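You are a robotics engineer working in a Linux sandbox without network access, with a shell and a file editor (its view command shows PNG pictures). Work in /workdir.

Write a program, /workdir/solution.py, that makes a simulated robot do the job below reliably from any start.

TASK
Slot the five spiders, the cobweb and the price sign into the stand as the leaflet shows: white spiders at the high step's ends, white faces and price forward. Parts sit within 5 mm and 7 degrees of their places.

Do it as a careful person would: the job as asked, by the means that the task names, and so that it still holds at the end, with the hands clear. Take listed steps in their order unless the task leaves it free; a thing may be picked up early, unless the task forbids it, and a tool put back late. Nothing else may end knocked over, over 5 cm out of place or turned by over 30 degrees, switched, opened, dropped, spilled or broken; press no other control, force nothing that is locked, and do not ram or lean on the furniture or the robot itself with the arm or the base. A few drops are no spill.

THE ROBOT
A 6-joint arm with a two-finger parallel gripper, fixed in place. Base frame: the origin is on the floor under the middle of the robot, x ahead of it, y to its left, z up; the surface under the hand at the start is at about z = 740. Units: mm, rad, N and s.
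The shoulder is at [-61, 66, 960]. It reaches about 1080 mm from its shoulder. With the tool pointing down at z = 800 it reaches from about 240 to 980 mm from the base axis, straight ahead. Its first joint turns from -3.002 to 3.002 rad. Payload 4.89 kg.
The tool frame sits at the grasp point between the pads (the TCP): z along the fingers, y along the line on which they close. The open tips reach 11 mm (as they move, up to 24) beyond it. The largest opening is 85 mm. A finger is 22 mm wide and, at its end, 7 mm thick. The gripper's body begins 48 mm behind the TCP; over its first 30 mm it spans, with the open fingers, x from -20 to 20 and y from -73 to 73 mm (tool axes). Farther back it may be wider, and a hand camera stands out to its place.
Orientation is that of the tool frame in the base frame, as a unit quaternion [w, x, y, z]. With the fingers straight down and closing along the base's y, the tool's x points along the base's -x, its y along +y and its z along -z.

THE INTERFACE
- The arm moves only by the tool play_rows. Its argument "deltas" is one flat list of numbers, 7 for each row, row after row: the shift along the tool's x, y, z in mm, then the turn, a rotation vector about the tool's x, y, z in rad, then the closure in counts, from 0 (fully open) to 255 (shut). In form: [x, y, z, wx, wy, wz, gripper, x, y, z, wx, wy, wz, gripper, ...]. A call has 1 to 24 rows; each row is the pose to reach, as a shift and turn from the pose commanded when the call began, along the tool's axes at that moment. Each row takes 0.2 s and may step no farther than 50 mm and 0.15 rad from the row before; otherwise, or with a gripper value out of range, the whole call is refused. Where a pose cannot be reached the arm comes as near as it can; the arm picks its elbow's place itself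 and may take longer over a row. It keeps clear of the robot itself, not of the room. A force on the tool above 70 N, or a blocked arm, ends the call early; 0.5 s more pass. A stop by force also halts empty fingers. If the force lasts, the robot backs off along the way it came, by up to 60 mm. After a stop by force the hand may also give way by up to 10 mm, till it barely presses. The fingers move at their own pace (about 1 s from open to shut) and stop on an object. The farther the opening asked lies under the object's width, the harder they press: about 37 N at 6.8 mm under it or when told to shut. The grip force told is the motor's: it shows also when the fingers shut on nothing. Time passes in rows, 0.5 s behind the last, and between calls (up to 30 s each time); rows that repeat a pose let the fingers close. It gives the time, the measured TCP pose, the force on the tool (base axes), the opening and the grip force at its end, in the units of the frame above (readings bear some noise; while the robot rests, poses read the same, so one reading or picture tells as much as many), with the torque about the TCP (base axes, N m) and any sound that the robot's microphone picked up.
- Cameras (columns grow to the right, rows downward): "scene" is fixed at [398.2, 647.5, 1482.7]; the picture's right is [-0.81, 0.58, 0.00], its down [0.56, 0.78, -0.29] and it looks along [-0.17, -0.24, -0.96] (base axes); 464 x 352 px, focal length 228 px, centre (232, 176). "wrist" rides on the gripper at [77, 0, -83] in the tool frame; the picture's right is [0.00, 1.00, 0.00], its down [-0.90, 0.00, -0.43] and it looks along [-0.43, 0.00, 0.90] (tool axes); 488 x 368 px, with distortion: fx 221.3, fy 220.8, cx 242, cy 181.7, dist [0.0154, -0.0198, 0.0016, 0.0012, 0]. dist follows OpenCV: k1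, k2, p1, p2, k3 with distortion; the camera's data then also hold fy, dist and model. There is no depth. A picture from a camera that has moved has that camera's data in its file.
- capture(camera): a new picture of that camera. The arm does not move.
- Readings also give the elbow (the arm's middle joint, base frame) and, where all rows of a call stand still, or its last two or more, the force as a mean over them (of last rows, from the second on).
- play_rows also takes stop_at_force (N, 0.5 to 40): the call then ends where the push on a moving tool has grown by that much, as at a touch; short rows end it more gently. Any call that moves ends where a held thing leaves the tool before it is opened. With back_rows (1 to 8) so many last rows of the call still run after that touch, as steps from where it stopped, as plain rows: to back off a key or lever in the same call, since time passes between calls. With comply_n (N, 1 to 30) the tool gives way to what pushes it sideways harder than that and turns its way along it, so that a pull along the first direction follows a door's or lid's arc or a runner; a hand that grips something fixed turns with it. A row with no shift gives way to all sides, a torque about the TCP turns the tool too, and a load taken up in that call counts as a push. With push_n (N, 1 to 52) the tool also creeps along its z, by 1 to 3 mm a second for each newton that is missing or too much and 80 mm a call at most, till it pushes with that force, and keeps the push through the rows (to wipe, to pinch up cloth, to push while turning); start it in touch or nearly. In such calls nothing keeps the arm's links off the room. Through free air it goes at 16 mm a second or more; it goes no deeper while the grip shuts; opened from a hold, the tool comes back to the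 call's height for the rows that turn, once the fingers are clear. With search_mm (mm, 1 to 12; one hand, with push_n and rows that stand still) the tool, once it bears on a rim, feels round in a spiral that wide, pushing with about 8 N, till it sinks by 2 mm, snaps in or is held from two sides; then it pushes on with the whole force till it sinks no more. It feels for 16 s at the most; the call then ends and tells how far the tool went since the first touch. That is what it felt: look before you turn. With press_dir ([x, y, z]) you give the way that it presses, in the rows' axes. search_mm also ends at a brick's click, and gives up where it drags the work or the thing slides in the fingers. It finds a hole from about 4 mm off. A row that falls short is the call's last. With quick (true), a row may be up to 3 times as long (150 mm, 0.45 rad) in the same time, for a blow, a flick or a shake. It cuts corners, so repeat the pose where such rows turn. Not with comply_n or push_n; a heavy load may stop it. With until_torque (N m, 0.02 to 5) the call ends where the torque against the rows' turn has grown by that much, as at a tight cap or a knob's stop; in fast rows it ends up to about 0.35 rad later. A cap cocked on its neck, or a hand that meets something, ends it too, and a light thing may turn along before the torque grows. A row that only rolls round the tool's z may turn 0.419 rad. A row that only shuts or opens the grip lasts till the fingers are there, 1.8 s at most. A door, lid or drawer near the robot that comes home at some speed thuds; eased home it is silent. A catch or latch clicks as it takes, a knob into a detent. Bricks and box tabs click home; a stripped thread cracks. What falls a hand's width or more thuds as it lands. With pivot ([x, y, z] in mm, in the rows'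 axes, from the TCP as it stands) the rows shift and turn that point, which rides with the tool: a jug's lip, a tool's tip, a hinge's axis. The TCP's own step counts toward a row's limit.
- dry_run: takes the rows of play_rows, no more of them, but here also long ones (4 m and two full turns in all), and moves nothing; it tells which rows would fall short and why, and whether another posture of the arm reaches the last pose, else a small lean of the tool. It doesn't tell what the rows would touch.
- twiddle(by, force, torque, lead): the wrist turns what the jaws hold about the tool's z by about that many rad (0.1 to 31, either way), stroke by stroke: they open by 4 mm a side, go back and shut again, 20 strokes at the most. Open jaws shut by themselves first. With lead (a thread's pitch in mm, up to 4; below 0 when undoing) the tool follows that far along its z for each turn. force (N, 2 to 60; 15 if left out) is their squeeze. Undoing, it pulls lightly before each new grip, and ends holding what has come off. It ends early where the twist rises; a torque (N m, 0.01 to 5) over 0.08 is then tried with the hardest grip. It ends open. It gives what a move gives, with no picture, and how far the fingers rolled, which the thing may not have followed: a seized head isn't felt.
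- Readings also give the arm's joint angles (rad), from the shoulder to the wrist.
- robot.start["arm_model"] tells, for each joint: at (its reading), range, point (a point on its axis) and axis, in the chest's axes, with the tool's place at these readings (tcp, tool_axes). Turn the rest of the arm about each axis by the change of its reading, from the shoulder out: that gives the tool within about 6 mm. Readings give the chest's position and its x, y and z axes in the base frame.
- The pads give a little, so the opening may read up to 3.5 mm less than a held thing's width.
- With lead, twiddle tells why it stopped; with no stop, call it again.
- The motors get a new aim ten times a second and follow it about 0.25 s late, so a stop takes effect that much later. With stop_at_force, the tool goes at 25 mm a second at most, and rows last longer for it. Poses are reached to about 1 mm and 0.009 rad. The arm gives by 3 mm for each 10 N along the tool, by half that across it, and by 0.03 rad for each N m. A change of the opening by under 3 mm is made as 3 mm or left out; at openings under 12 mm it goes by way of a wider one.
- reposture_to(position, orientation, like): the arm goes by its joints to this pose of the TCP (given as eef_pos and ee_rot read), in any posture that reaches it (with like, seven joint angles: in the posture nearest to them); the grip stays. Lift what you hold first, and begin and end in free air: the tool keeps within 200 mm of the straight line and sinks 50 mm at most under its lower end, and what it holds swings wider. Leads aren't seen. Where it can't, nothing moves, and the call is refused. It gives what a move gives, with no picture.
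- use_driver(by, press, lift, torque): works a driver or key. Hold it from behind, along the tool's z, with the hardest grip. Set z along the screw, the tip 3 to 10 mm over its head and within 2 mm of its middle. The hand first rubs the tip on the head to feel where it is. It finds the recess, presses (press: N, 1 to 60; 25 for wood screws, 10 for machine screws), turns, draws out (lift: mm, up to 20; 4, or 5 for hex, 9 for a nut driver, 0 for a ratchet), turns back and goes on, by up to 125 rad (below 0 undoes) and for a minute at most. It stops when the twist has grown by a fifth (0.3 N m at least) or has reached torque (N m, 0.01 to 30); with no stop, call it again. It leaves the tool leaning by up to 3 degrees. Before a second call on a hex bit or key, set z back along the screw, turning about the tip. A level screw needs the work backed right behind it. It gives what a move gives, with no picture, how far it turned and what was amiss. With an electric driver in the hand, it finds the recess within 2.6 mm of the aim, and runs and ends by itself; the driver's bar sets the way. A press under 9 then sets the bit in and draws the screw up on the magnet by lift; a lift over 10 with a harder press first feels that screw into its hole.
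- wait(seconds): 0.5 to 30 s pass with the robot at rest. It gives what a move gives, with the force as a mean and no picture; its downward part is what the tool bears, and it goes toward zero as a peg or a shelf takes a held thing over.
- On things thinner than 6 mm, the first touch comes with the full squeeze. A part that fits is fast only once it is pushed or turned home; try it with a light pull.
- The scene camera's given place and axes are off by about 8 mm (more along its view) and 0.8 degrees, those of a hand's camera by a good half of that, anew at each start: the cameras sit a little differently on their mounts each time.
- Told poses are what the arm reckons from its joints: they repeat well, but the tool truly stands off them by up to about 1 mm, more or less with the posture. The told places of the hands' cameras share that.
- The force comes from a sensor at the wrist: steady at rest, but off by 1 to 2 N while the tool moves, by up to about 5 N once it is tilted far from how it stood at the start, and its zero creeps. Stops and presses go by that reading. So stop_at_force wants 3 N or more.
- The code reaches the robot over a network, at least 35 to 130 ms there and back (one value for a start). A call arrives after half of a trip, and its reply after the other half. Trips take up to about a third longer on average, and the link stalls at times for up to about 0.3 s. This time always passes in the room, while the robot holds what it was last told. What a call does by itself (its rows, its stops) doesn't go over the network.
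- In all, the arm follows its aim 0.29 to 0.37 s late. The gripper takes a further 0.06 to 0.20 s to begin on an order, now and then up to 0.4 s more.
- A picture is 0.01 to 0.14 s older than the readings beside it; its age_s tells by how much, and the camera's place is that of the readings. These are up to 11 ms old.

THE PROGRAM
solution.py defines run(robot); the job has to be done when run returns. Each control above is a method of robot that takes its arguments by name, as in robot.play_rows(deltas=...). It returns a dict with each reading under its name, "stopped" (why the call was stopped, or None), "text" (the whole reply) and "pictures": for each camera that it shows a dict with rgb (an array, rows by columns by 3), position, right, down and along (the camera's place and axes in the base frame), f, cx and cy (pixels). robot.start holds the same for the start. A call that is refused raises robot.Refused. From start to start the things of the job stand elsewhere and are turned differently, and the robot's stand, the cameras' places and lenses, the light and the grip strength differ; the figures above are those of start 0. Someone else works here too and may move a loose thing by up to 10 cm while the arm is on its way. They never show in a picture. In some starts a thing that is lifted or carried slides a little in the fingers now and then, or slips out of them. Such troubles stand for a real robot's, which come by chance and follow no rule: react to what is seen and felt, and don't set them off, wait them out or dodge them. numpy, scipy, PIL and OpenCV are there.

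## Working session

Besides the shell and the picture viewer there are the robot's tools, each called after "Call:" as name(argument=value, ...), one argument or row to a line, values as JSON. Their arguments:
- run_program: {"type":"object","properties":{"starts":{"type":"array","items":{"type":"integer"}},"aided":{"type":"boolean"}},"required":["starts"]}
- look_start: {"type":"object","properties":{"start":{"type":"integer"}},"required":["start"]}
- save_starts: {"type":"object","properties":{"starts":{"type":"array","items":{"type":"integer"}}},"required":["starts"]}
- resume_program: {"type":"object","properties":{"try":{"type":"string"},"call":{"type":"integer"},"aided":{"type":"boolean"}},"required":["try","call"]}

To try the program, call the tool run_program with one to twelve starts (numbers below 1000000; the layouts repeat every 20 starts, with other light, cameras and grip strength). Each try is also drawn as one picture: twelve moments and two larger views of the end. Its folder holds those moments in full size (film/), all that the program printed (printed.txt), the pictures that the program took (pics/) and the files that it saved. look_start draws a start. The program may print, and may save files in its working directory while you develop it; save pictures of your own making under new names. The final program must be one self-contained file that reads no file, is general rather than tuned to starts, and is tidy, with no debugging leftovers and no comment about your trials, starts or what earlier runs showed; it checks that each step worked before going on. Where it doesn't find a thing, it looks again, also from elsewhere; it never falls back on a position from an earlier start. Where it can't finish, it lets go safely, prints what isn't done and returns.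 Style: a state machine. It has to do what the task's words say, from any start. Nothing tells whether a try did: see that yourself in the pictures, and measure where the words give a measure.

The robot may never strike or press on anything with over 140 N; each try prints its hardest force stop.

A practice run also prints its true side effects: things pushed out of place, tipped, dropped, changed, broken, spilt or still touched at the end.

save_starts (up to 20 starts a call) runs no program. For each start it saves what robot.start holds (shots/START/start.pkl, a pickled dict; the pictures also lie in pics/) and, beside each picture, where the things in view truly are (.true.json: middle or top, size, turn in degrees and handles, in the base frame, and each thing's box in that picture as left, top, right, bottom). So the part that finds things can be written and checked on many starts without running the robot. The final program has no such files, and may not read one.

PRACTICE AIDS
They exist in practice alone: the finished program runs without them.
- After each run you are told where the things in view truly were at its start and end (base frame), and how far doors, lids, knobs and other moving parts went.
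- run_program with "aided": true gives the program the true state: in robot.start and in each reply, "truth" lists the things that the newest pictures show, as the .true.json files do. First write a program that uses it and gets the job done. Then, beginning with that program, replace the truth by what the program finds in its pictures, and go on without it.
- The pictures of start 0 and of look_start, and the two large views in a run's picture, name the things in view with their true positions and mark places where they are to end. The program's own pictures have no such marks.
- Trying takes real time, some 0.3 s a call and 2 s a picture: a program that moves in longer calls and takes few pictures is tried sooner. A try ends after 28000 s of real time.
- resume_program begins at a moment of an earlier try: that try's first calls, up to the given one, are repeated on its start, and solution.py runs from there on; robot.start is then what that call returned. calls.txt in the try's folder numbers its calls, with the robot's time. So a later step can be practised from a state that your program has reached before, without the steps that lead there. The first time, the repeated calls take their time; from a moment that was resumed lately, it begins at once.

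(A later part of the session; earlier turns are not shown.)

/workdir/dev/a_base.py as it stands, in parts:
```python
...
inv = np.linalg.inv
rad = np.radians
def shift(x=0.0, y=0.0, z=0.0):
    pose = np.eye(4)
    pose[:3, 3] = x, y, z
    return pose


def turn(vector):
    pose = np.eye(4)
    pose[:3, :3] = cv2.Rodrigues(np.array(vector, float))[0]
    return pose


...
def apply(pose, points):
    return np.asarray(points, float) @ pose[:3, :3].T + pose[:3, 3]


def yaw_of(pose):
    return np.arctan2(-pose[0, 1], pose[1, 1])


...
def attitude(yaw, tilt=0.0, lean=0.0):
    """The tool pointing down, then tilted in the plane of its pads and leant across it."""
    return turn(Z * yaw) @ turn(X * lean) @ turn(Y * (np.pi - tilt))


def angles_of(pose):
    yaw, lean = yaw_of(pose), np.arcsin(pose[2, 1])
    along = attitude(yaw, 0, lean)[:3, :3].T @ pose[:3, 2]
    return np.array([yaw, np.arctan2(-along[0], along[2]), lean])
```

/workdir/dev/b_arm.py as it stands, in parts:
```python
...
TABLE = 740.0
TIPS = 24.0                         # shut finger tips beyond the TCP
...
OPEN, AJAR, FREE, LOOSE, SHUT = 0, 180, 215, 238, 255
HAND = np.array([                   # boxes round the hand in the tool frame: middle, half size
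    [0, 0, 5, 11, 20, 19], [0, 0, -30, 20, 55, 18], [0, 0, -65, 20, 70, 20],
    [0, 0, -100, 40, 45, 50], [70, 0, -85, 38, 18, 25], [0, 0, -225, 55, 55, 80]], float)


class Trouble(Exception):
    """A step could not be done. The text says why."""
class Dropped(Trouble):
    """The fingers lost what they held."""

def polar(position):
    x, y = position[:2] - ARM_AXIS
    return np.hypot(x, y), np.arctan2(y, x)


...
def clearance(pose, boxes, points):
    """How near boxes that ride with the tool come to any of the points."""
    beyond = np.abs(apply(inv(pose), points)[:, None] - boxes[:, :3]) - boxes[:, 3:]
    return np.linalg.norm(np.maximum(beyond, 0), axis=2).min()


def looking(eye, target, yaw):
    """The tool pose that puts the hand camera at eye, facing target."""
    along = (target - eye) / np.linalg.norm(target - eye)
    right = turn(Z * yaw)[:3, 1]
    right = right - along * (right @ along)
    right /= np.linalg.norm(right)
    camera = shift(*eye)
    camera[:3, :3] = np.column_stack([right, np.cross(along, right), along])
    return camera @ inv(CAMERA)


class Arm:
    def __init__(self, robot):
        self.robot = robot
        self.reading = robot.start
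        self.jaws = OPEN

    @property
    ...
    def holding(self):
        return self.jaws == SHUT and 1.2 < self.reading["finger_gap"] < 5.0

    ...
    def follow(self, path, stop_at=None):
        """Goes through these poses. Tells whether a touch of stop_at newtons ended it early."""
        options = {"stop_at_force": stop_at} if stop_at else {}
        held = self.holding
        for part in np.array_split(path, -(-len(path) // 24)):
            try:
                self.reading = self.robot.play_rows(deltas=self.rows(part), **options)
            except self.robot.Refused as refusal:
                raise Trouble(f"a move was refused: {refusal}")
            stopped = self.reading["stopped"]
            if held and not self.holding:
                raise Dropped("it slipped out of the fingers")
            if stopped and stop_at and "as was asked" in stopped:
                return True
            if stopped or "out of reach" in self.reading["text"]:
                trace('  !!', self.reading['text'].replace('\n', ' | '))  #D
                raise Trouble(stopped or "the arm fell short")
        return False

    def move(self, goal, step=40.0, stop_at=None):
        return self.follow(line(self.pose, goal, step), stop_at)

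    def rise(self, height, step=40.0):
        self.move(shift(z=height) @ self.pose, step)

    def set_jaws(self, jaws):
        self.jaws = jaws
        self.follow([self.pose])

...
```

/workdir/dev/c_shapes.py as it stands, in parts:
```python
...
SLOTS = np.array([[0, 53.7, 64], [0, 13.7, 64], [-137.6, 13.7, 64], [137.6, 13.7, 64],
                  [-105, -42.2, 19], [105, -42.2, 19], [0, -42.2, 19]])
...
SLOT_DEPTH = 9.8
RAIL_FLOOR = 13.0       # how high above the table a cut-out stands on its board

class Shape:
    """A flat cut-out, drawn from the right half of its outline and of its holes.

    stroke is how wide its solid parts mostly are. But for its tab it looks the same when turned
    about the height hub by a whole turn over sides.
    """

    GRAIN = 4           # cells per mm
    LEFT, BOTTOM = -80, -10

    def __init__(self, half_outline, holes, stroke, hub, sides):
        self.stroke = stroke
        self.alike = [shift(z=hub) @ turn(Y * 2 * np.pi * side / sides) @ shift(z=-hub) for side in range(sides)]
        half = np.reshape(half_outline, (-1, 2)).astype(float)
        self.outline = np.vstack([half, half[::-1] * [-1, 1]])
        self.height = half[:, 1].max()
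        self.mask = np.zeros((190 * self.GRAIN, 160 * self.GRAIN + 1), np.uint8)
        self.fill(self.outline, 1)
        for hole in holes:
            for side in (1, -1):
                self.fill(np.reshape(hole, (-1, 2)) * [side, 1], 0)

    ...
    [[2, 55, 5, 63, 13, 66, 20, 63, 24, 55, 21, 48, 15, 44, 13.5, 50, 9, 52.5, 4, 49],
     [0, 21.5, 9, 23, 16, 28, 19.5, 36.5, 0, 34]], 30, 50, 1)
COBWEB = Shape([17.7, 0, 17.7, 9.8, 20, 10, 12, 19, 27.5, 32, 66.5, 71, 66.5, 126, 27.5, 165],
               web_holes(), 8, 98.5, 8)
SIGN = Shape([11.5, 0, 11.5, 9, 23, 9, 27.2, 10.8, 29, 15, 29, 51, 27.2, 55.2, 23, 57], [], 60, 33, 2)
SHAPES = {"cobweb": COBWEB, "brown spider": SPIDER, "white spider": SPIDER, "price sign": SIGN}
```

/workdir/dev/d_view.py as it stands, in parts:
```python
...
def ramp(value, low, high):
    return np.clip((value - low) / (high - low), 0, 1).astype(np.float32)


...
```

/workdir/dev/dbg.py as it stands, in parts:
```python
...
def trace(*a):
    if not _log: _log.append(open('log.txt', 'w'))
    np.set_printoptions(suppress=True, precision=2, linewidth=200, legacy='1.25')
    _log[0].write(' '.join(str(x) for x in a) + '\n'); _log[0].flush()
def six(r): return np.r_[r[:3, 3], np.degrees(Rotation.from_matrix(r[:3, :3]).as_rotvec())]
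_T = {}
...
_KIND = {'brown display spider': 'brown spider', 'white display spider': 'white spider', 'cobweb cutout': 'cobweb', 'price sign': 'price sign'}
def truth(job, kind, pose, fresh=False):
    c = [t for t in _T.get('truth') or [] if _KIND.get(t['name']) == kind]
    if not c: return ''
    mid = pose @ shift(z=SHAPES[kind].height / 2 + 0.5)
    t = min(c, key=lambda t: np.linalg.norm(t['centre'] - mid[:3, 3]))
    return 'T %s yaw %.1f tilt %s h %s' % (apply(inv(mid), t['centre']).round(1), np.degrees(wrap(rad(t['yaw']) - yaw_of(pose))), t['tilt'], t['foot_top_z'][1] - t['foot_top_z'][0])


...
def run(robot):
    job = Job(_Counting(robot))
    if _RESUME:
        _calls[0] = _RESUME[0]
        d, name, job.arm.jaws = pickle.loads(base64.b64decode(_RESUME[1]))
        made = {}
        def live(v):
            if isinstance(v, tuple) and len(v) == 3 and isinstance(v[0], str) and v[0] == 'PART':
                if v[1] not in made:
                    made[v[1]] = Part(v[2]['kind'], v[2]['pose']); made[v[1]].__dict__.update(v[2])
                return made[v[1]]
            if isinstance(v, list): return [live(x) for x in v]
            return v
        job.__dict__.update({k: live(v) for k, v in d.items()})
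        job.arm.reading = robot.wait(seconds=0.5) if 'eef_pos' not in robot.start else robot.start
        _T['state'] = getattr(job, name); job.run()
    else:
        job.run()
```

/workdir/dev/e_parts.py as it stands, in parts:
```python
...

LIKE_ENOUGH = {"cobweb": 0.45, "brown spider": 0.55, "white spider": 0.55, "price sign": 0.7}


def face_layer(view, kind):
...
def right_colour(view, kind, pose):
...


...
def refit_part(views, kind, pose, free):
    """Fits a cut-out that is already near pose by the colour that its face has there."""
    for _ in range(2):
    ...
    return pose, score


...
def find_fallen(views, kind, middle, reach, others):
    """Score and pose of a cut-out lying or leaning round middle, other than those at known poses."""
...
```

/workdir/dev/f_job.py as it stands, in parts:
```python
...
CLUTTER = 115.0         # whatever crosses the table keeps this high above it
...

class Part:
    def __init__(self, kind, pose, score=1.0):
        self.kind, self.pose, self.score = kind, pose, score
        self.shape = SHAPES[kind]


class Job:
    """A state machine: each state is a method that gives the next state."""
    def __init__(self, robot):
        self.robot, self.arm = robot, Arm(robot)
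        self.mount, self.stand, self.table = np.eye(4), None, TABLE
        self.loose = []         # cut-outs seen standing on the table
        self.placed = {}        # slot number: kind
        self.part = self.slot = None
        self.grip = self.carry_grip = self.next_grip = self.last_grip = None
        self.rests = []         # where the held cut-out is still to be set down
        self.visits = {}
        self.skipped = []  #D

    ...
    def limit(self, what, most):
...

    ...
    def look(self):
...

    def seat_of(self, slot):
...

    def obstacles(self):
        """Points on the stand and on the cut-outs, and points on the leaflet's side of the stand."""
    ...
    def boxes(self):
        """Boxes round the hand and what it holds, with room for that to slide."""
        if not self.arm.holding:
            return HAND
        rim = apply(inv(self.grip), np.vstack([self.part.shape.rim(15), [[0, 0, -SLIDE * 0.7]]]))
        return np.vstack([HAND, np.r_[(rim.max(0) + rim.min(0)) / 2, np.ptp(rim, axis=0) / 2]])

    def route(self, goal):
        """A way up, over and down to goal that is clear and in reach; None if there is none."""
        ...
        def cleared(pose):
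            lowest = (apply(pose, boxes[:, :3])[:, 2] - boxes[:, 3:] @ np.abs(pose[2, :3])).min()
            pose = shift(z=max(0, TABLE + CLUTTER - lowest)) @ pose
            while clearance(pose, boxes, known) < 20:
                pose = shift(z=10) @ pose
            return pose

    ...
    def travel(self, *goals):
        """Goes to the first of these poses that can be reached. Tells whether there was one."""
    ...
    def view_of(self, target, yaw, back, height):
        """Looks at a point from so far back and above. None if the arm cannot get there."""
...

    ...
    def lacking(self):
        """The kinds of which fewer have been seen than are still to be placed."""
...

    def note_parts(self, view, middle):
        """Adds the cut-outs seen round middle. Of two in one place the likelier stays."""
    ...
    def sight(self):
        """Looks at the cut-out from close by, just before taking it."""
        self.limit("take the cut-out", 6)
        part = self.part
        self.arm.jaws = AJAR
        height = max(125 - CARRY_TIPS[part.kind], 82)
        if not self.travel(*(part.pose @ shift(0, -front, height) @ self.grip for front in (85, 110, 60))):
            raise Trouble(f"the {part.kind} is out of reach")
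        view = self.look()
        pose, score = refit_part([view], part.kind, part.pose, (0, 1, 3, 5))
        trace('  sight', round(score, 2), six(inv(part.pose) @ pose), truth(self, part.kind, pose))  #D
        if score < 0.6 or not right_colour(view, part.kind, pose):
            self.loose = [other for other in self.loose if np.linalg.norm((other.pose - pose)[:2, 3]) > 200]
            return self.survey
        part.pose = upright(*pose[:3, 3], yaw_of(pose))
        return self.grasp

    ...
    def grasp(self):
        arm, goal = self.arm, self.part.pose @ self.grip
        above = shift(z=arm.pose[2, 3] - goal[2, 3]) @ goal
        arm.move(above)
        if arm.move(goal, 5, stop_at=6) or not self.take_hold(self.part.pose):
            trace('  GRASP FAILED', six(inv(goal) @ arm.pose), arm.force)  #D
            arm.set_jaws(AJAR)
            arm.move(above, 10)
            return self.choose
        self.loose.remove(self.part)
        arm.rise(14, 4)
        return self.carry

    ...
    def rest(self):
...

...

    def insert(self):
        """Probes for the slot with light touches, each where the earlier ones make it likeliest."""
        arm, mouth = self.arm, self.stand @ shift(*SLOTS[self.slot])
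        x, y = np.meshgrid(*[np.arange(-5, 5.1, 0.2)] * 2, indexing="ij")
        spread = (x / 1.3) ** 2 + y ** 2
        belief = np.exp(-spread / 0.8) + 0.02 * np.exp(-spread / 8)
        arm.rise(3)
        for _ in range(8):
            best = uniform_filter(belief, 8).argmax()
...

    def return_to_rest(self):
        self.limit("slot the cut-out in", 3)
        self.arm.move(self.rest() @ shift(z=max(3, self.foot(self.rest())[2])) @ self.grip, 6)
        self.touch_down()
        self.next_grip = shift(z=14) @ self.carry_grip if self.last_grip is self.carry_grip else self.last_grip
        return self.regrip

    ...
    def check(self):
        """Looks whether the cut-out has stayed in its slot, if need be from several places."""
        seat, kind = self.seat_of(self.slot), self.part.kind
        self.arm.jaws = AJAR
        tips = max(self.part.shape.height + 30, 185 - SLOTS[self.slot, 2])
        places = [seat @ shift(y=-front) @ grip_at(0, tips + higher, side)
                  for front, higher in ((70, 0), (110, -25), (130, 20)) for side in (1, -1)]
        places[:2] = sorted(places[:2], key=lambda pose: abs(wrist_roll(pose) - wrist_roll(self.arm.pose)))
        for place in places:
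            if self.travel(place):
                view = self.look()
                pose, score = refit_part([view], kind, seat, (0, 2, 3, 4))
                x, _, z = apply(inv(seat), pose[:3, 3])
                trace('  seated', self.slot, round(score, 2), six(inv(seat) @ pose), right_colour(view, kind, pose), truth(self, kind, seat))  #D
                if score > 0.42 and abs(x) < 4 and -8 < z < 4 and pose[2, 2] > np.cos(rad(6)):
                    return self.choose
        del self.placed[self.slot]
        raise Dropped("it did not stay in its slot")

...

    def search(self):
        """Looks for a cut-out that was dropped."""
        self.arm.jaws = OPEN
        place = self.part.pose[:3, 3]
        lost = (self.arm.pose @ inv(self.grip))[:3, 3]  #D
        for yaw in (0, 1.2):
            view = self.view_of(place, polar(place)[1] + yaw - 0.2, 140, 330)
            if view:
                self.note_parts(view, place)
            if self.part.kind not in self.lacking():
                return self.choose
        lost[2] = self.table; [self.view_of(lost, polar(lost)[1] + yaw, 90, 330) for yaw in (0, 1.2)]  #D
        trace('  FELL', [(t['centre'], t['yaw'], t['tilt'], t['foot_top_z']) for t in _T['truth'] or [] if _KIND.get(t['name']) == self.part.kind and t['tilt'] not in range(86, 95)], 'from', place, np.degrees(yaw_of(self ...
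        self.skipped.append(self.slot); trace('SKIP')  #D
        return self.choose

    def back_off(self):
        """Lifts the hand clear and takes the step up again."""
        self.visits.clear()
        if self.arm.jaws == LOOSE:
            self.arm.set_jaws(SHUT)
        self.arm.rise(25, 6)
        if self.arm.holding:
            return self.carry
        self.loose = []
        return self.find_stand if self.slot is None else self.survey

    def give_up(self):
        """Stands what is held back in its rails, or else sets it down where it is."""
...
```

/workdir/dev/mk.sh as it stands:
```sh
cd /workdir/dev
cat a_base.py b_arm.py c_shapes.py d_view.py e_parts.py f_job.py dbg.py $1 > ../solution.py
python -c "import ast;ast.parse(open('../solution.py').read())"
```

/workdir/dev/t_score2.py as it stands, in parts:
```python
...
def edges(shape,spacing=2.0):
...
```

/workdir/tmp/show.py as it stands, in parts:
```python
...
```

```bash
cd /workdir/dev; python - <<'E'
def sub(f,a,b,n=1):
    s=open(f).read(); assert s.count(a)==n,(f,a,s.count(a)); open(f,'w').write(s.replace(a,b))
# arm
sub('b_arm.py','''[0, 0, -225, 55, 55, 80]], float)
''','''[0, 0, -225, 55, 55, 80]], float)
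WIDE_HAND = np.vstack([[0, 0, -8, 11, 48, 10], [0, 0, -35, 15, 70, 17], [0, 0, -65, 20, 73, 20], HAND[3:]])
''')
sub('b_arm.py','''def polar(position):''','''def jaws_for(opening):
    return round(SHUT - 3 * opening)


def tips_at(opening):
    """How far the finger tips reach beyond the TCP at an opening."""
    return np.sqrt(57.5 ** 2 - (opening / 2 - 5.7) ** 2) - 33


def polar(position):''')
sub('b_arm.py','''def looking(''','''def lowest(pose, boxes):
    """How far down boxes that ride with the tool reach."""
    return (apply(pose, boxes[:, :3])[:, 2] - boxes[:, 3:] @ np.abs(pose[2, :3])).min()


def looking(''')
sub('b_arm.py','1.2 < self.reading["finger_gap"] < 5.0','self.reading["finger_gap"] > 1.2')
# shapes
sub('c_shapes.py','''    about the height hub by a whole turn over sides.
''','''    about the height hub by a whole turn over sides. waist is a width and its height, where it
    can be pinched by its edges.
''')
sub('c_shapes.py','''stroke, hub, sides):
        self.stroke = stroke
''','''stroke, hub, sides, waist):
        self.stroke, self.waist = stroke, waist
''')
sub('c_shapes.py','30, 50, 1)','\n    stroke=30, hub=50, sides=1, waist=(66, 42.8))')
sub('c_shapes.py','8, 98.5, 8)','stroke=8, hub=98.5, sides=8, waist=(68, 98.5))')
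sub('c_shapes.py','[], 60, 33, 2)','[],\n             stroke=60, hub=33, sides=2, waist=(58, 35))')
sub('c_shapes.py','''RAIL_FLOOR = 13.0 ''','''RAIL_DEPTH = 8.0
RAIL_FLOOR = 13.0 ''')
sub('e_parts.py','''"price sign": 0.7}
''','''"price sign": 0.7}
SURE = {"cobweb": 0.42, "brown spider": 0.6, "white spider": 0.6, "price sign": 0.8}
''')
# job
sub('f_job.py','if score < 0.6 or not','if score < SURE[part.kind] or not')
sub('f_job.py','if score > 0.42 and abs(x)','if score > SURE[kind] and abs(x)')
sub('f_job.py','''            lowest = (apply(pose, boxes[:, :3])[:, 2] - boxes[:, 3:] @ np.abs(pose[2, :3])).min()
            pose = shift(z=max(0, TABLE + CLUTTER - lowest)) @ pose
''','''            pose = shift(z=max(0, TABLE + CLUTTER - lowest(pose, boxes))) @ pose
''')
sub('f_job.py','''        if not self.arm.holding:
            return HAND
        rim =''','''        hand = WIDE_HAND if self.fallen else HAND
        if not self.arm.holding:
            return hand
        rim =''')
sub('f_job.py','return np.vstack([HAND, np.r_','return np.vstack([hand, np.r_')
sub('f_job.py','''        self.visits = {}
''','''        self.rails = []         # where cut-outs stood and none stands now
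        self.fallen = None      # the pose of one that fell, with the face that shows as its front
        self.face_shows = True  # whether that is its true front
        self.visits = {}
''')
sub('f_job.py','''        self.loose.remove(self.part)
''','''        self.loose.remove(self.part)
        self.rails.append(self.part.pose)
''')
sub('f_job.py','WIDE_HAND if self.fallen else HAND','HAND if self.fallen is None else WIDE_HAND')
sub('f_job.py','''class Part:''','''def pinches(shape):
    """The ways to take a lying cut-out by its edges, with one corner of each finger.

    The tool leans toward the cut-out's top, so that it still points down when that stands up.
    """
    width, z = shape.waist
    return [shift(0, 1.5, z) @ attitude(np.pi / 2, tilt) @ shift(11, 0, -tips_at(width))
            for tilt in rad([45, 37, 53, 30, 60])]


class Part:''')
s=open('f_job.py').read()
a=s.index('    def insert(self):'); b=s.index('    def return_to_rest')
s=s[:a]+'''    def probe(self, mouth, depth, doubt):
        """Feels for a slot with light touches, each where the earlier ones make it likeliest.

        Pushes the cut-out home there. Tells whether it went in, to within doubt mm.
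        """
        arm = self.arm
        x, y = np.meshgrid(*[np.arange(-6, 6.1, 0.2)] * 2, indexing="ij")
        spread = (x / 1.3) ** 2 + (y / doubt) ** 2
        belief = np.exp(-spread / 0.8) + 0.02 * np.exp(-spread / 8)
        for _ in range(8):
            best = uniform_filter(belief, 8).argmax()
            aim = mouth @ shift(x.flat[best], y.flat[best])
            for _ in range(3):
                arm.move(aim @ shift(z=1.5 + doubt) @ self.grip, 6)
                if np.abs(self.foot(aim)[:2]).max() < 0.45:
                    break
            free = arm.force
            arm.move(aim @ shift(z=-4) @ self.grip, 1.0, stop_at=3)
            trace('  peck', apply(inv(mouth), aim[:3, 3])[:2], self.foot(mouth), (arm.force - free) @ mouth[:3, :3])  #D
            if self.foot(mouth)[2] < -0.5:
                arm.move(aim @ shift(z=-depth - 1 - doubt) @ self.grip, 1.0, stop_at=7)
                trace('  push', self.foot(mouth), (arm.force - free) @ mouth[:3, :3])  #D
            foot = self.foot(mouth)
            if foot[2] < 1.5 * doubt - depth:
                return True
            miss = np.maximum(np.abs(x - foot[0]), np.abs(y - foot[1]))
            if foot[2] < 0.5 - doubt:       # caught on the chamfer, which pushes toward the middle
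                push = (arm.force - free) @ mouth[:3, :3]
                toward = ramp((x - foot[0]) * push[0] + (y - foot[1]) * push[1], -0.4, 0.4)
                belief *= 0.05 + ramp(miss, 2.2, 1.5) * ramp(miss, 0.2, 0.8) * toward
            else:
                belief *= 0.1 + ramp(miss, 0.7, 1.3)
            arm.rise(2 + doubt - foot[2])
            if foot[2] > 2 * doubt - 1:
                break
        return False

    def insert(self):
        self.arm.rise(3)
        went_in = self.probe(self.stand @ shift(*SLOTS[self.slot]), SLOT_DEPTH, doubt=1.0)
        return self.release if went_in else self.return_to_rest

'''+s[b:]
a=s.index('    def search(self):'); b=s.index('    def back_off')
s=s[:a]+'''    def views_round(self, place, height):
        """Pictures of a place from three sides."""
        bearing, views = polar(place)[1], []
        for yaw in (-0.2, -2.2, 1.9):
            views.append(self.view_of(place, bearing + yaw, 0.35 * height, height))
        return [view for view in views if view]

    def search(self):
        """Looks for a cut-out that was dropped: back in its rails, or round where it fell."""
        self.limit("find what was dropped", 5)
        kind, home = self.part.kind, self.part.pose[:3, 3]
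        lost = np.r_[apply(self.arm.pose, Z * TIPS)[:2], self.table]
        self.arm.jaws, self.fallen = OPEN, None
        view = self.view_of(home, yaw_of(self.part.pose) + np.pi / 2, 140, 330)
        if view:
            self.note_parts(view, home)
            if kind not in self.lacking():
                return self.choose
        standing = [part.pose for part in self.loose] + [self.seat_of(slot) for slot in self.placed]
        for aside in (np.zeros(3), 200 * X, 200 * Y, -200 * X, -200 * Y):
            views = self.views_round(lost + aside, 330)
            score, pose = find_fallen(views, kind, lost + aside, 160, standing)
            trace('  FELL', round(score, 2), pose is not None and (apply(pose, Z * self.part.shape.height / 2), np.degrees(np.arccos([-pose[2, 1], pose[2, 2]]))), [(t['centre'], t['yaw'], t['tilt']) for t in _T['truth'] or [] if _KIND.get(t['name']) == self.part.kind and t['tilt'] not in range(86, 95)], 'from', home)  #D
            if score > SURE[kind] - 0.1:
                self.fallen = pose
                return self.pinch
        raise Trouble(f"the dropped {kind} was not found")

    def room_for(self, tool):
        """How much room the wide open hand has, coming straight down to a pose."""
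        known, beyond = self.obstacles()
        above = [shift(z=height) @ tool for height in (0, 20, 50, 90)]
        return min(lowest(tool, WIDE_HAND[1:]) - self.table - 8, clearance(tool, WIDE_HAND, beyond) + 10,
                   *(clearance(pose, WIDE_HAND, known) for pose in above))

    def holders(self, grip):
        """Where a pinched cut-out can be stood, best first: the mouth, and whether of its own slot."""
        either_way = self.part.kind in ("cobweb", "brown spider")
        options = []
        for turned in (False, True):
            about = turn(Z * np.pi * turned)
            if either_way or turned != self.face_shows:
                options.append((self.stand @ shift(*SLOTS[self.slot]) @ about, True))
            options += [(rail @ shift(z=RAIL_DEPTH) @ about, False) for rail in self.rails
                        if all(np.linalg.norm((rail - part.pose)[:3, 3]) > 30 for part in self.loose)]
        rooms = [self.room_for(mouth @ shift(z=-SLOT_DEPTH) @ grip) for mouth, _ in options]
        order = np.argsort([-min(room, 20) - 10 * own for room, (_, own) in zip(rooms, options)], kind="stable")
        trace('  holders', [(round(r), o[1]) for r, o in zip(rooms, options)])  #D
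        return (options[i] for i in order if rooms[i] > 4 and self.route(options[i][0] @ shift(z=-SLOT_DEPTH) @ grip))

    def pinch(self):
        """Takes a fallen cut-out by its edges."""
        self.limit("pick the cut-out up", 5)
        arm, kind, shape = self.arm, self.part.kind, self.part.shape
        middle, up = apply(self.fallen, Z * shape.height / 2), -self.fallen[:3, 1]
        views = self.views_round(middle + 70 * (up - up[2] * Z), 240)
        pose, score = refit_part(views, kind, self.fallen, range(6))
        trace('  close', round(score, 2), six(inv(self.fallen) @ pose), 'tilt', np.degrees(np.arccos([-pose[2, 1], pose[2, 2]])), 'middle', apply(pose, Z * shape.height / 2))  #D
        if score < SURE[kind] - 0.1:
            return self.search
        self.fallen, self.face_shows = pose, right_colour(views[0], kind, pose)
        width = shape.waist[0]
        arm.jaws = jaws_for(width + 7)
        trace('  rooms', [round(self.room_for(pose @ grip)) for grip in pinches(shape)])  #D
        for grip in sorted(pinches(shape), key=lambda grip: -min(self.room_for(pose @ grip), 8)):
            if (self.room_for(pose @ grip) > 1 and self.route(pose @ grip) and next(self.holders(grip), None)
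                    and self.travel(pose @ shift(y=-22) @ grip)):
                break
        else:
            raise Trouble(f"the hand cannot get at the fallen {kind}")
        short = tips_at(width) - tips_at(width + 7)
        arm.move(pose @ shift(y=-8) @ grip @ shift(z=short), 3, stop_at=5)
        touched = arm.move(pose @ shift(y=0.8) @ grip @ shift(z=short), 0.7, stop_at=3)
        trace('  down', touched, six(inv(pose) @ arm.pose @ shift(z=-short) @ inv(grip)), np.degrees(angles_of(grip)), arm.force)  #D
        arm.move(arm.pose @ shift(z=-short))
        arm.set_jaws(SHUT)
        self.grip = inv(pose) @ arm.pose
        trace('  pinched', arm.reading['finger_gap'], arm.reading['gripper_force'], arm.force)  #D
        self.look()  #D
        if abs(arm.reading["finger_gap"] - width + 1) > 5:
            arm.set_jaws(jaws_for(min(width, arm.reading["finger_gap"]) + 7))
            arm.rise(30, 6)
            return self.search
        arm.move(pose @ shift(y=-12) @ self.grip, 3)
        return self.stand_up

    def stand_up(self):
        """Turns a pinched cut-out upright and stands it in its slot, or else in empty rails."""
        self.limit("stand the cut-out up", 6)
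        arm, part = self.arm, self.part
        mouth, own = next(self.holders(self.grip), (None, None))
        if mouth is None or not self.travel(mouth @ shift(z=30) @ self.grip):
            raise Trouble(f"there is nowhere to stand the {part.kind}")
        view = self.look()
        pose, score = refit_part([view], part.kind, arm.pose @ inv(self.grip), range(6))
        trace('  in hand', own, round(score, 2), six(self.grip @ inv(arm.pose) @ pose), truth(self, part.kind, pose), arm.reading['finger_gap'])  #D
        if score > SURE[part.kind]:
            self.grip = inv(pose) @ arm.pose
        believed, self.face_shows = self.face_shows, right_colour(view, part.kind, pose)
        if believed != self.face_shows:
            return self.stand_up
        if not self.probe(mouth, SLOT_DEPTH if own else RAIL_DEPTH, doubt=2.0):
            arm.rise(15, 6)
            return self.stand_up
        arm.set_jaws(jaws_for(part.shape.waist[0] + 6))
        arm.move(shift(*mouth[:3, :3] @ [0, -20, 4]) @ arm.pose, 4)
        arm.move(arm.pose @ shift(z=-40), 10)
        if own:
            self.placed[self.slot] = part.kind
        else:
            part.pose = mouth @ shift(z=-RAIL_DEPTH) @ turn(Z * np.pi * (not self.face_shows))
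            self.loose.append(part)
        arm.rise(60, 20)
        self.fallen = None
        return self.check if own else self.choose

'''+s[b:]
s=s.replace('''        if self.arm.holding:
            return self.carry
        self.loose = []
''','''        if self.arm.holding:
            return self.carry if self.fallen is None else self.stand_up
        if self.fallen is not None:
            return self.pinch
        self.loose = []
''')
open('f_job.py','w').write(s)
E
cat > e_drop.py <<'E'

_carry = Job.carry
_INJECT = dict(slots=(0, 1, 2, 3, 4, 5, 6), seed=0, far=0.35)
def carry(self):
    done = self.__dict__.setdefault('injected', [])
    if self.slot in _INJECT['slots'] and self.slot not in done:
        done.append(self.slot)
        rng = np.random.default_rng(int(self.part.pose[0, 3]) % 1000 * 10 + self.slot + 100000 * _INJECT['seed'])
        path = self.route(self.rest() @ shift(z=100) @ self.grip)
        up = sum(np.linalg.norm((p - path[0])[:2, 3]) < 1 for p in path)
        n = int(rng.uniform(up + 1, len(path) - 4)) if rng.random() < _INJECT['far'] else int(rng.uniform(4, up + 2))
        self.arm.follow(path[:n])
        self.arm.move(shift(*rng.normal(0, 2.5, 2)) @ self.arm.pose @ turn(rng.normal(0, 0.03, 3)))
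        self.arm.set_jaws(200); self.arm.follow([self.arm.pose] * 3)
        raise Dropped('injected')
    return _carry(self)
Job.carry = carry
_back = Job.back_off
def back_off(self):
    if self.fallen is not None and not self.arm.holding:
        trace('SKIP'); self.skipped.append(self.slot); self.fallen = None
        return self.choose
    return _back(self)
Job.back_off = back_off
E
sh mk.sh e_drop.py
cat > rc.sh <<'E'
cd /workdir/runs; for d in "$@"; do echo "=== $d"; grep 'DROP\|FELL\|SKIP\|TROUBLE\|close\|rooms\|down\|pinched\|in hand\|!!\|no route\|GRASP\|END'"$X" $d/log.txt | sed 's/array//g; s/np.float64//g; s/  */ /g' | cut -c1-${W:-190}; done
E
```

```text
(no output)
```

Call:
run_program(
  starts=[1],
  aided=true,
)

```text
start 1: the program ran to its end; ended at 676 s after 346 calls; force stops 0; side effects: sp brown0 is still touched; picture: runs/025_start1/film.png
truly, at the start (base frame, mm): stepped display stand middle [389.0, 326.0, 772.0], turned 128.0 degrees; brown display spider middle [120.0, 530.0, 803.0], turned -44.0 degrees; brown display spider middle [599.0, 53.0, 803.0], turned -60.0 degrees; brown display spider middle [702.0, 114.0, 803.0], turned -60.0 degrees; white display spider middle [161.0, 573.0, 803.0], turned -44.0 degrees; white display spider middle [651.0, 84.0, 803.0], turned -60.0 degrees; cobweb cutout middle [202.0, 614.0, 836.0], turned -44.0 degrees; price sign middle [547.0, 23.0, 782.0], turned -60.0 degrees; spider leaflet middle [588.0, 496.0, 873.0], turned -52.0 degrees; spider and cobweb board middle [141.0, 551.0, 751.0], turned -44.0 degrees
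truly, at the end (base frame, mm): stepped display stand middle [389.0, 326.0, 772.0], turned 128.0 degrees; brown display spider middle [379.0, 317.0, 844.0], turned 128.0 degrees; brown display spider middle [599.0, 53.0, 803.0], turned -60.0 degrees; brown display spider middle [702.0, 114.0, 803.0], turned -60.0 degrees; white display spider middle [162.0, 573.0, 803.0], turned -44.0 degrees; white display spider middle [651.0, 84.0, 803.0], turned -60.0 degrees; cobweb cutout middle [166.0, 781.0, 772.0], turned 80.0 degrees; price sign middle [547.0, 23.0, 782.0], turned -60.0 degrees; spider leaflet middle [588.0, 496.0, 873.0], turned -52.0 degrees; spider and cobweb board middle [141.0, 552.0, 751.0], turned -44.0 degrees; spider and price board middle [625.0, 69.0, 751.0], turned -60.0 degrees
carry: injected
pinch: it slipped out of the fingers
pinch: it slipped out of the fingers
pinch: it slipped out of the fingers
pinch: it slipped out of the fingers
pinch: it slipped out of the fingers
search: too many tries to find what was dropped
carry: injected
stand_up: the arm fell short
choose: the arm cannot take a white spider to its slot
back_off: the arm fell short
Not done: no white spider is in slot 3.
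Not done: no white spider is in slot 4.
Not done: no brown spider is in slot 5.
Not done: no brown spider is in slot 6.
Not done: no price sign is in slot 7.
```

```bash
cd /workdir; X='\|peck\|push\|holders' sh dev/rc.sh 025_start1 | head -70; grep -A1 -B1 pinched runs/025_start1/log.txt | grep '\[v'
```

```text
=== 025_start1
DROP cobweb carry 113.6 moved [ 3.35 -3.86 108.2 ]
 FELL 0.75 (([151.48, 737.53, 771. ]), ([28.05, 75.18])) [([152.0, 738.0, 770.0], 70.0, 28)] from [202.98 616.11 753.57]
 close 0.9 [-0.28 0.56 -0.12 0.13 0.11 0.16] tilt [27.99 75.01] middle [151.5 737.57 770.59]
 rooms [24, 21, 26, 18, 28]
 holders [(65, True), (0, False), (84, True), (35, False)]
 down True [-0.03 -2.04 0.56 0.05 0.17 -0.16] [90. 45. 0.] [1.2 0.4 4.8]
DROP cobweb pinch 216.7 moved [ 2.08 136.9 -53.75]
 FELL 0.9 (([151.69, 741.12, 771.36]), ([28.48, 74.65])) [([152.0, 742.0, 771.0], 70.0, 28)] from [202.98 616.11 753.57]
 close 0.91 [-0.01 0.46 0.11 0.05 -0.02 0.01] tilt [28.5 74.61] middle [151.52 741.29 771.03]
 rooms [24, 21, 27, 19, 28]
 holders [(65, True), (0, False), (84, True), (35, False)]
 down True [ 0.56 -1.84 0.4 0.1 -0.13 -0.05] [90. 45. 0.] [1.4 0.3 4.2]
DROP cobweb pinch 300.8 moved [ 1.51 141.1 -54.64]
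 FELL 0.9 (([153.11, 746.05, 771.63]), ([28.91, 74.04])) [([154.0, 747.0, 771.0], 70.0, 29)] from [202.98 616.11 753.57]
 close 0.9 [-0.22 0.32 -0.18 0.03 -0. 0.04] tilt [28.9 74.01] middle [153.16 745.94 771.25]
 rooms [25, 22, 27, 19, 29]
 holders [(65, True), (0, False), (84, True), (35, False)]
 down True [ 0.79 -2.33 0.21 -0.19 -0.26 -0.01] [90. 45. 0.] [1.5 0.3 4.5]
DROP cobweb pinch 384.7 moved [ 3.11 145.68 -53.35]
 FELL 0.91 (([154.22, 748.39, 771.21]), ([28.96, 73.63])) [([155.0, 749.0, 771.0], 70.0, 29)] from [202.98 616.11 753.57]
 close 0.91 [-0.08 0.11 0.05 0.1 0.02 -0.1 ] tilt [29.1 73.54] middle [154.17 748.35 771.23]
 rooms [25, 22, 27, 20, 29]
 holders [(65, True), (0, False), (84, True), (35, False)]
 down True [ 0.26 -1.87 -0.07 0.1 -0.01 -0.01] [90. 45. 0.] [1.3 0. 4.3]
DROP cobweb pinch 465.2 moved [ 2.54 148.52 -59.35]
 FELL 0.9 (([160.68, 765.67, 772.28]), ([29.95, 73.02])) [([161.0, 766.0, 772.0], 74.0, 30)] from [202.98 616.11 753.57]
 close 0.9 [ 0.09 -0.04 -0.18 0.13 0.01 -0.15] tilt [30.15 72.9 ] middle [160.93 765.63 772.47]
 rooms [26, 23, 28, 20, 29]
 holders [(65, True), (0, False), (84, True), (35, False)]
 down True [ 0.03 -2.03 0.28 0.11 -0.06 0.05] [90. 45. 0.] [0.8 0.2 4.1]
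DROP cobweb pinch 542.1 moved [ 7.23 170.59 -57.74]
TROUBLE search too many tries to find what was dropped
SKIP
DROP brown spider carry 568.1 moved [ 187.34 -164.17 185.8 ]
 FELL 0.98 (([282.56, 413.83, 805.94]), ([ 0.19, 89.81])) [([283.0, 414.0, 806.0], -153.0, 180)] from [119.34 530. 753.58]
 close 0.98 [-0.02 0.22 -0.29 0.12 0. 0.06] tilt [ 0.32 89.69] middle [282.68 413.56 805.83]
 rooms [11, 9, 12, 0, 13]
 holders [(10, True), (0, False), (17, False), (30, True), (17, False), (0, False)]
 down True [ 0.25 0.05 0.53 0.08 -0.03 0.2 ] [90. 45. 0.] [ 1. -0.6 1.9]
 pinched 66.9 20.7 [ 0.4 -0.8 1.2]
 holders [(10, True), (0, False), (17, False), (31, True), (17, False), (0, False)]
 in hand True 0.81 [ 0.31 -0.51 1.65 -1.97 -0.53 -0.29] T [ 0.3 -0.5 -1.7] yaw 179.9 tilt 90 h 99.0 66.9
 peck [0. 0.] [ 0.13 0.35 -1.28] [-0.05 -0.22 -0.3 ]
 push [ 0.15 0.31 -9.01] [-0.17 0.26 2.3 ]
 !! clock: 672.8 | eef_pos: [362.7, 304.6, 841.6] | ee_rot: [0.376, -0.304, 0.865, 0.138] | wrist_force: [1.6, 0.9, 4.9] | torque: [-0.48, 0.5, 0.04] | finger_gap: 71.9 | gripper_force: 0.0 
TROUBLE stand_up the arm fell short
SKIP
TROUBLE choose the arm cannot take a white spider to its slot
 !! clock: 676.4 | eef_pos: [362.6, 304.6, 844.5] | ee_rot: [0.377, -0.303, 0.864, 0.138] | wrist_force: [1.5, 1.3, 4.3] | torque: [-0.48, 0.46, 0.0] | finger_gap: 71.9 | gripper_force: 0.1 
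TROUBLE back_off the arm fell short
  [v055]
```

```bash
cd /workdir; grep '!!' runs/025_start1/log.txt | sed 's/.*gripper_force//' | cut -c1-500; grep -n 'pinch\|stand_up' runs/025_start1/log.txt | grep '>' ; ls runs/025_start1/pics | tail -3; python tmp/show.py tmp/m.png 0.9 3 runs/025_start1/v018.pkl runs/025_start1/v055.pkl runs/025_start1/v056.pkl
```

```text
: 0.0 | joint angles: [0.3, 0.572, 0.0, 2.791, 4.149, 1.29, -0.257] | elbow: [278.0, 75.1, 1316.8] | out of reach, approached as far as the arm can: row 1 (row 1: the arm would meet the robot's body; short by 3.0 mm and 0.0 rad) | joints allow a turn about the tool's z of: [3.316, -2.793] | chest position: [0.0, -0.1, 959.9] | chest axes: [[1.0, 0.0, 0.0], [0.0, 1.0, 0.0], [0.0, 0.0, 1.0]]
: 0.1 | joint angles: [0.3, 0.552, 0.0, 2.793, 4.129, 1.29, -0.257] | elbow: [271.1, 73.0, 1322.1] | out of reach, approached as far as the arm can: row 2 (row 2: the arm would meet the robot's body; short by 7.0 mm and 0.0 rad) | joints allow a turn about the tool's z of: [0.0, -2.793] | chest position: [0.0, -0.1, 959.9] | chest axes: [[1.0, 0.0, 0.0], [0.0, 1.0, 0.0], [0.0, 0.0, 1.0]]
45:> pinch 0 t 146.3 call 75
62:> pinch 0 t 254.7 call 114
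80:> pinch 0 t 338.3 call 153
97:> pinch 0 t 421.2 call 192
114:> pinch 0 t 500.1 call 231
144:> pinch 1 t 599.0 call 286
154:> stand_up 1 t 651.9 call 310
352_wrist.png
359_wrist.json
359_wrist.png
```

View /workdir/tmp/m.png

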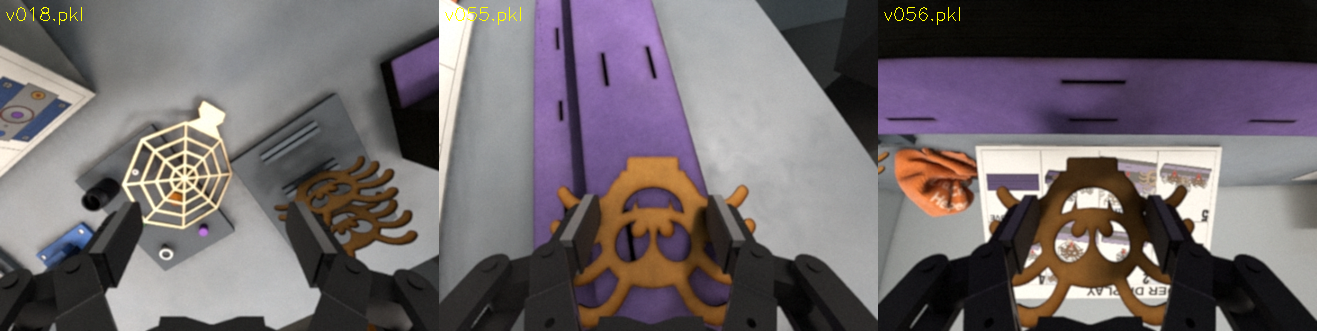

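```bash
cd /workdir/dev; cat > e_t.py <<'E'

def pinch(self):
    arm, kind, shape = self.arm, self.part.kind, self.part.shape
    middle, up = apply(self.fallen, Z * shape.height / 2), -self.fallen[:3, 1]
    views = self.views_round(middle + 70 * (up - up[2] * Z), 240)
    pose, score = refit_part(views, kind, self.fallen, range(6))
    arm.jaws = SHUT
    for i, (x, z) in enumerate(((0, 24), (0, 41.5), (0, 58), (0, 74), (0, 123), (0, 139), (0, 155), (26, 19), (-24, 19))):
        g = lambda y: pose @ shift(x, y, z) @ attitude(np.pi / 2, rad(45)) @ shift(11, 0, -24)
        if i == 0: self.travel(g(-25))
        arm.move(g(-8), 6)
        t = arm.move(g(3.5), 0.7, stop_at=3)
        print(x, z, t, apply(inv(pose) @ arm.pose, [-11, 0, 24]).round(1), arm.force)
        arm.move(g(-8), 6)
Job.pinch = pinch
E
cat > res.sh <<'E'
# usage: res.sh run_folder call [extra files]
cd /workdir/dev
python -c "
import base64,sys
print('_RESUME = (%d, %r)' % (int('$2'), base64.b64encode(open('../runs/$1/s%03d.pkl' % int('$2'),'rb').read()).decode()))" > /tmp/res.py
sh mk.sh "/tmp/res.py $3 $4"
E
sh res.sh 025_start1 75 e_t.py
```

```text
(no output)
```

Call:
resume_program(
  try="025_start1",
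  call=75,
  aided=true,
)

```text
start 1: the program ran to its end; ended at 564 s after 190 calls; force stops 0; side effects: none; picture: runs/026_start1/film.png
truly, at the start (base frame, mm): stepped display stand middle [389.0, 326.0, 772.0], turned 128.0 degrees; brown display spider middle [120.0, 530.0, 803.0], turned -44.0 degrees; brown display spider middle [599.0, 53.0, 803.0], turned -60.0 degrees; brown display spider middle [702.0, 114.0, 803.0], turned -60.0 degrees; white display spider middle [161.0, 573.0, 803.0], turned -44.0 degrees; white display spider middle [651.0, 84.0, 803.0], turned -60.0 degrees; cobweb cutout middle [202.0, 614.0, 836.0], turned -44.0 degrees; price sign middle [547.0, 23.0, 782.0], turned -60.0 degrees; spider leaflet middle [588.0, 496.0, 873.0], turned -52.0 degrees; spider and cobweb board middle [141.0, 551.0, 751.0], turned -44.0 degrees
truly, at the end (base frame, mm): stepped display stand middle [389.0, 326.0, 772.0], turned 128.0 degrees; brown display spider middle [120.0, 530.0, 803.0], turned -44.0 degrees; brown display spider middle [599.0, 53.0, 803.0], turned -60.0 degrees; white display spider middle [161.0, 573.0, 803.0], turned -44.0 degrees; white display spider middle [651.0, 84.0, 803.0], turned -60.0 degrees; cobweb cutout middle [152.0, 740.0, 771.0], turned 70.0 degrees; price sign middle [547.0, 23.0, 782.0], turned -60.0 degrees; air nozzle middle [145.0, 796.0, 775.0], turned -45.0 degrees; spider and cobweb board middle [141.0, 551.0, 751.0], turned -44.0 degrees; lens parts board middle [74.0, 774.0, 751.0], turned -45.0 degrees; head leaflet middle [137.0, 1084.0, 873.0], turned -45.0 degrees; spider leaflet middle [588.0, 496.0, 873.0], turned -52.0 degrees
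pinch: it slipped out of the fingers
pinch: it slipped out of the fingers
pinch: it slipped out of the fingers
pinch: it slipped out of the fingers
pinch: it slipped out of the fingers
search: too many tries to find what was dropped
0 24 True [ 0.4  0.6 23.9] [0.8 0.1 4.5]
0 41.5 True [ 0.1  0.4 41.7] [1.4 0.2 4.3]
0 58 True [ 0.1 -0.1 58.2] [1.1 0.4 4.4]
0 74 True [ 0.6 -0.1 74.4] [1.1 0.6 4.5]
0 123 True [ -0.    0.1 123.3] [1.2 0.7 4.1]
0 139 True [  1.1   1.6 139.4] [0.9 0.2 4.3]
0 155 False [ -0.1   3.3 155.2] [0.7 0.3 5.6]
26 19 False [25.2  2.3 19.3] [0.9 0.4 3.7]
-24 19 False [-24.1   2.9  18.2] [0.7 0.8 4. ]
Not done: no cobweb is in slot 1.
Not done: no brown spider is in slot 2.
Not done: no white spider is in slot 3.
Not done: no white spider is in slot 4.
Not done: no brown spider is in slot 5.
Not done: no brown spider is in slot 6.
Not done: no price sign is in slot 7.
```

```bash
cd /workdir/dev; python - <<'E'
def sub(f,a,b,n=1):
    s=open(f).read(); assert s.count(a)==n,(f,a,s.count(a)); open(f,'w').write(s.replace(a,b))
sub('c_shapes.py','waist=(68, 98.5)','waist=(38, 9.0)')
sub('f_job.py','for tilt in rad([45, 37, 53, 30, 60])]','for tilt in rad([45, 37, 53, 30, 60] if z > 30 else [30, 25])]')
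sub('f_job.py','if either_way or turned != self.face_shows:','if (either_way or turned != self.face_shows) and self.part.shape.waist[1] > 30:')
sub('f_job.py','''        return (options[i] for i in order if rooms[i] > 4 and self.route(options[i][0] @ shift(z=-SLOT_DEPTH) @ grip))
''','''        return (options[i] for i in order if rooms[i] > 4
                and all(self.route(options[i][0] @ shift(0, y, z) @ grip) for y, z in ((0, -SLOT_DEPTH), (-30, 60))))
''')
sub('f_job.py','''        arm.move(shift(*mouth[:3, :3] @ [0, -20, 4]) @ arm.pose, 4)
        arm.move(arm.pose @ shift(z=-40), 10)
''','''        arm.move(shift(*mouth[:3, :3] @ [0, -15, 6]) @ arm.pose, 4)
''')
sub('f_job.py','''        arm.rise(60, 20)
        self.fallen = None
''','''        self.fallen = None
        arm.move(shift(*mouth[:3, :3] @ [0, -15, 60]) @ arm.pose, 12)
''')
sub('f_job.py','SLOT_DEPTH if own else RAIL_DEPTH, doubt=2.0','SLOT_DEPTH if own else RAIL_DEPTH if part.shape.waist[1] > 30 else 5.8, doubt=2.0')
sub('f_job.py','''        arm.set_jaws(SHUT)
        self.grip = inv(pose) @ arm.pose
''','''        arm.set_jaws(SHUT)
        self.grip = inv(pose) @ arm.pose
''')
sub('b_arm.py','''        held = self.holding
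''','''        held = self.holding and self.shut
        self.shut = self.jaws == SHUT
''')
sub('b_arm.py','''        self.jaws = OPEN
''','''        self.jaws, self.shut = OPEN, False
''')
sub('dbg.py',"        job.__dict__.update(","        job.arm.shut = job.arm.jaws == SHUT\n        job.__dict__.update(")
E
sh res.sh 025_start1 75 e_drop.py
```

```text
(no output)
```

Call:
resume_program(
  try="025_start1",
  call=75,
  aided=true,
)

```text
start 1: the program ran to its end; ended at 980 s after 603 calls; force stops 0; side effects: sp white0 is still touched; picture: runs/027_start1/film.png
truly, at the start (base frame, mm): stepped display stand middle [389.0, 326.0, 772.0], turned 128.0 degrees; brown display spider middle [120.0, 530.0, 803.0], turned -44.0 degrees; brown display spider middle [599.0, 53.0, 803.0], turned -60.0 degrees; brown display spider middle [702.0, 114.0, 803.0], turned -60.0 degrees; white display spider middle [161.0, 573.0, 803.0], turned -44.0 degrees; white display spider middle [651.0, 84.0, 803.0], turned -60.0 degrees; cobweb cutout middle [202.0, 614.0, 836.0], turned -44.0 degrees; price sign middle [547.0, 23.0, 782.0], turned -60.0 degrees; spider leaflet middle [588.0, 496.0, 873.0], turned -52.0 degrees; spider and cobweb board middle [141.0, 551.0, 751.0], turned -44.0 degrees
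truly, at the end (base frame, mm): stepped display stand middle [389.0, 326.0, 772.0], turned 128.0 degrees; brown display spider middle [378.0, 317.0, 844.0], turned 128.0 degrees; brown display spider middle [599.0, 53.0, 803.0], turned -59.0 degrees; brown display spider middle [702.0, 114.0, 803.0], turned -60.0 degrees; white display spider middle [164.0, 572.0, 911.0], turned -45.0 degrees; white display spider middle [463.0, 209.0, 844.0], turned 128.0 degrees; cobweb cutout middle [152.0, 738.0, 771.0], turned 70.0 degrees; price sign middle [547.0, 23.0, 782.0], turned -60.0 degrees; spider and cobweb board middle [141.0, 552.0, 751.0], turned -44.0 degrees; dust cap middle [53.0, 704.0, 760.0], turned -45.0 degrees; focus lens middle [99.0, 750.0, 763.0], turned -45.0 degrees; air nozzle middle [145.0, 796.0, 775.0], turned -45.0 degrees; lens parts board middle [74.0, 774.0, 751.0], turned -45.0 degrees; seal ring middle [50.0, 799.0, 763.0], turned -45.0 degrees; lens tube middle [95.0, 845.0, 775.0], turned -45.0 degrees; spider leaflet middle [588.0, 496.0, 873.0], turned -52.0 degrees
pinch: the hand cannot get at the fallen cobweb
carry: injected
stand_up: the arm fell short
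stand_up: too many tries to stand the cut-out up
carry: injected
carry: injected
stand_up: the arm fell short
Not done: no white spider is in slot 4.
Not done: no brown spider is in slot 5.
Not done: no brown spider is in slot 6.
Not done: no price sign is in slot 7.
```

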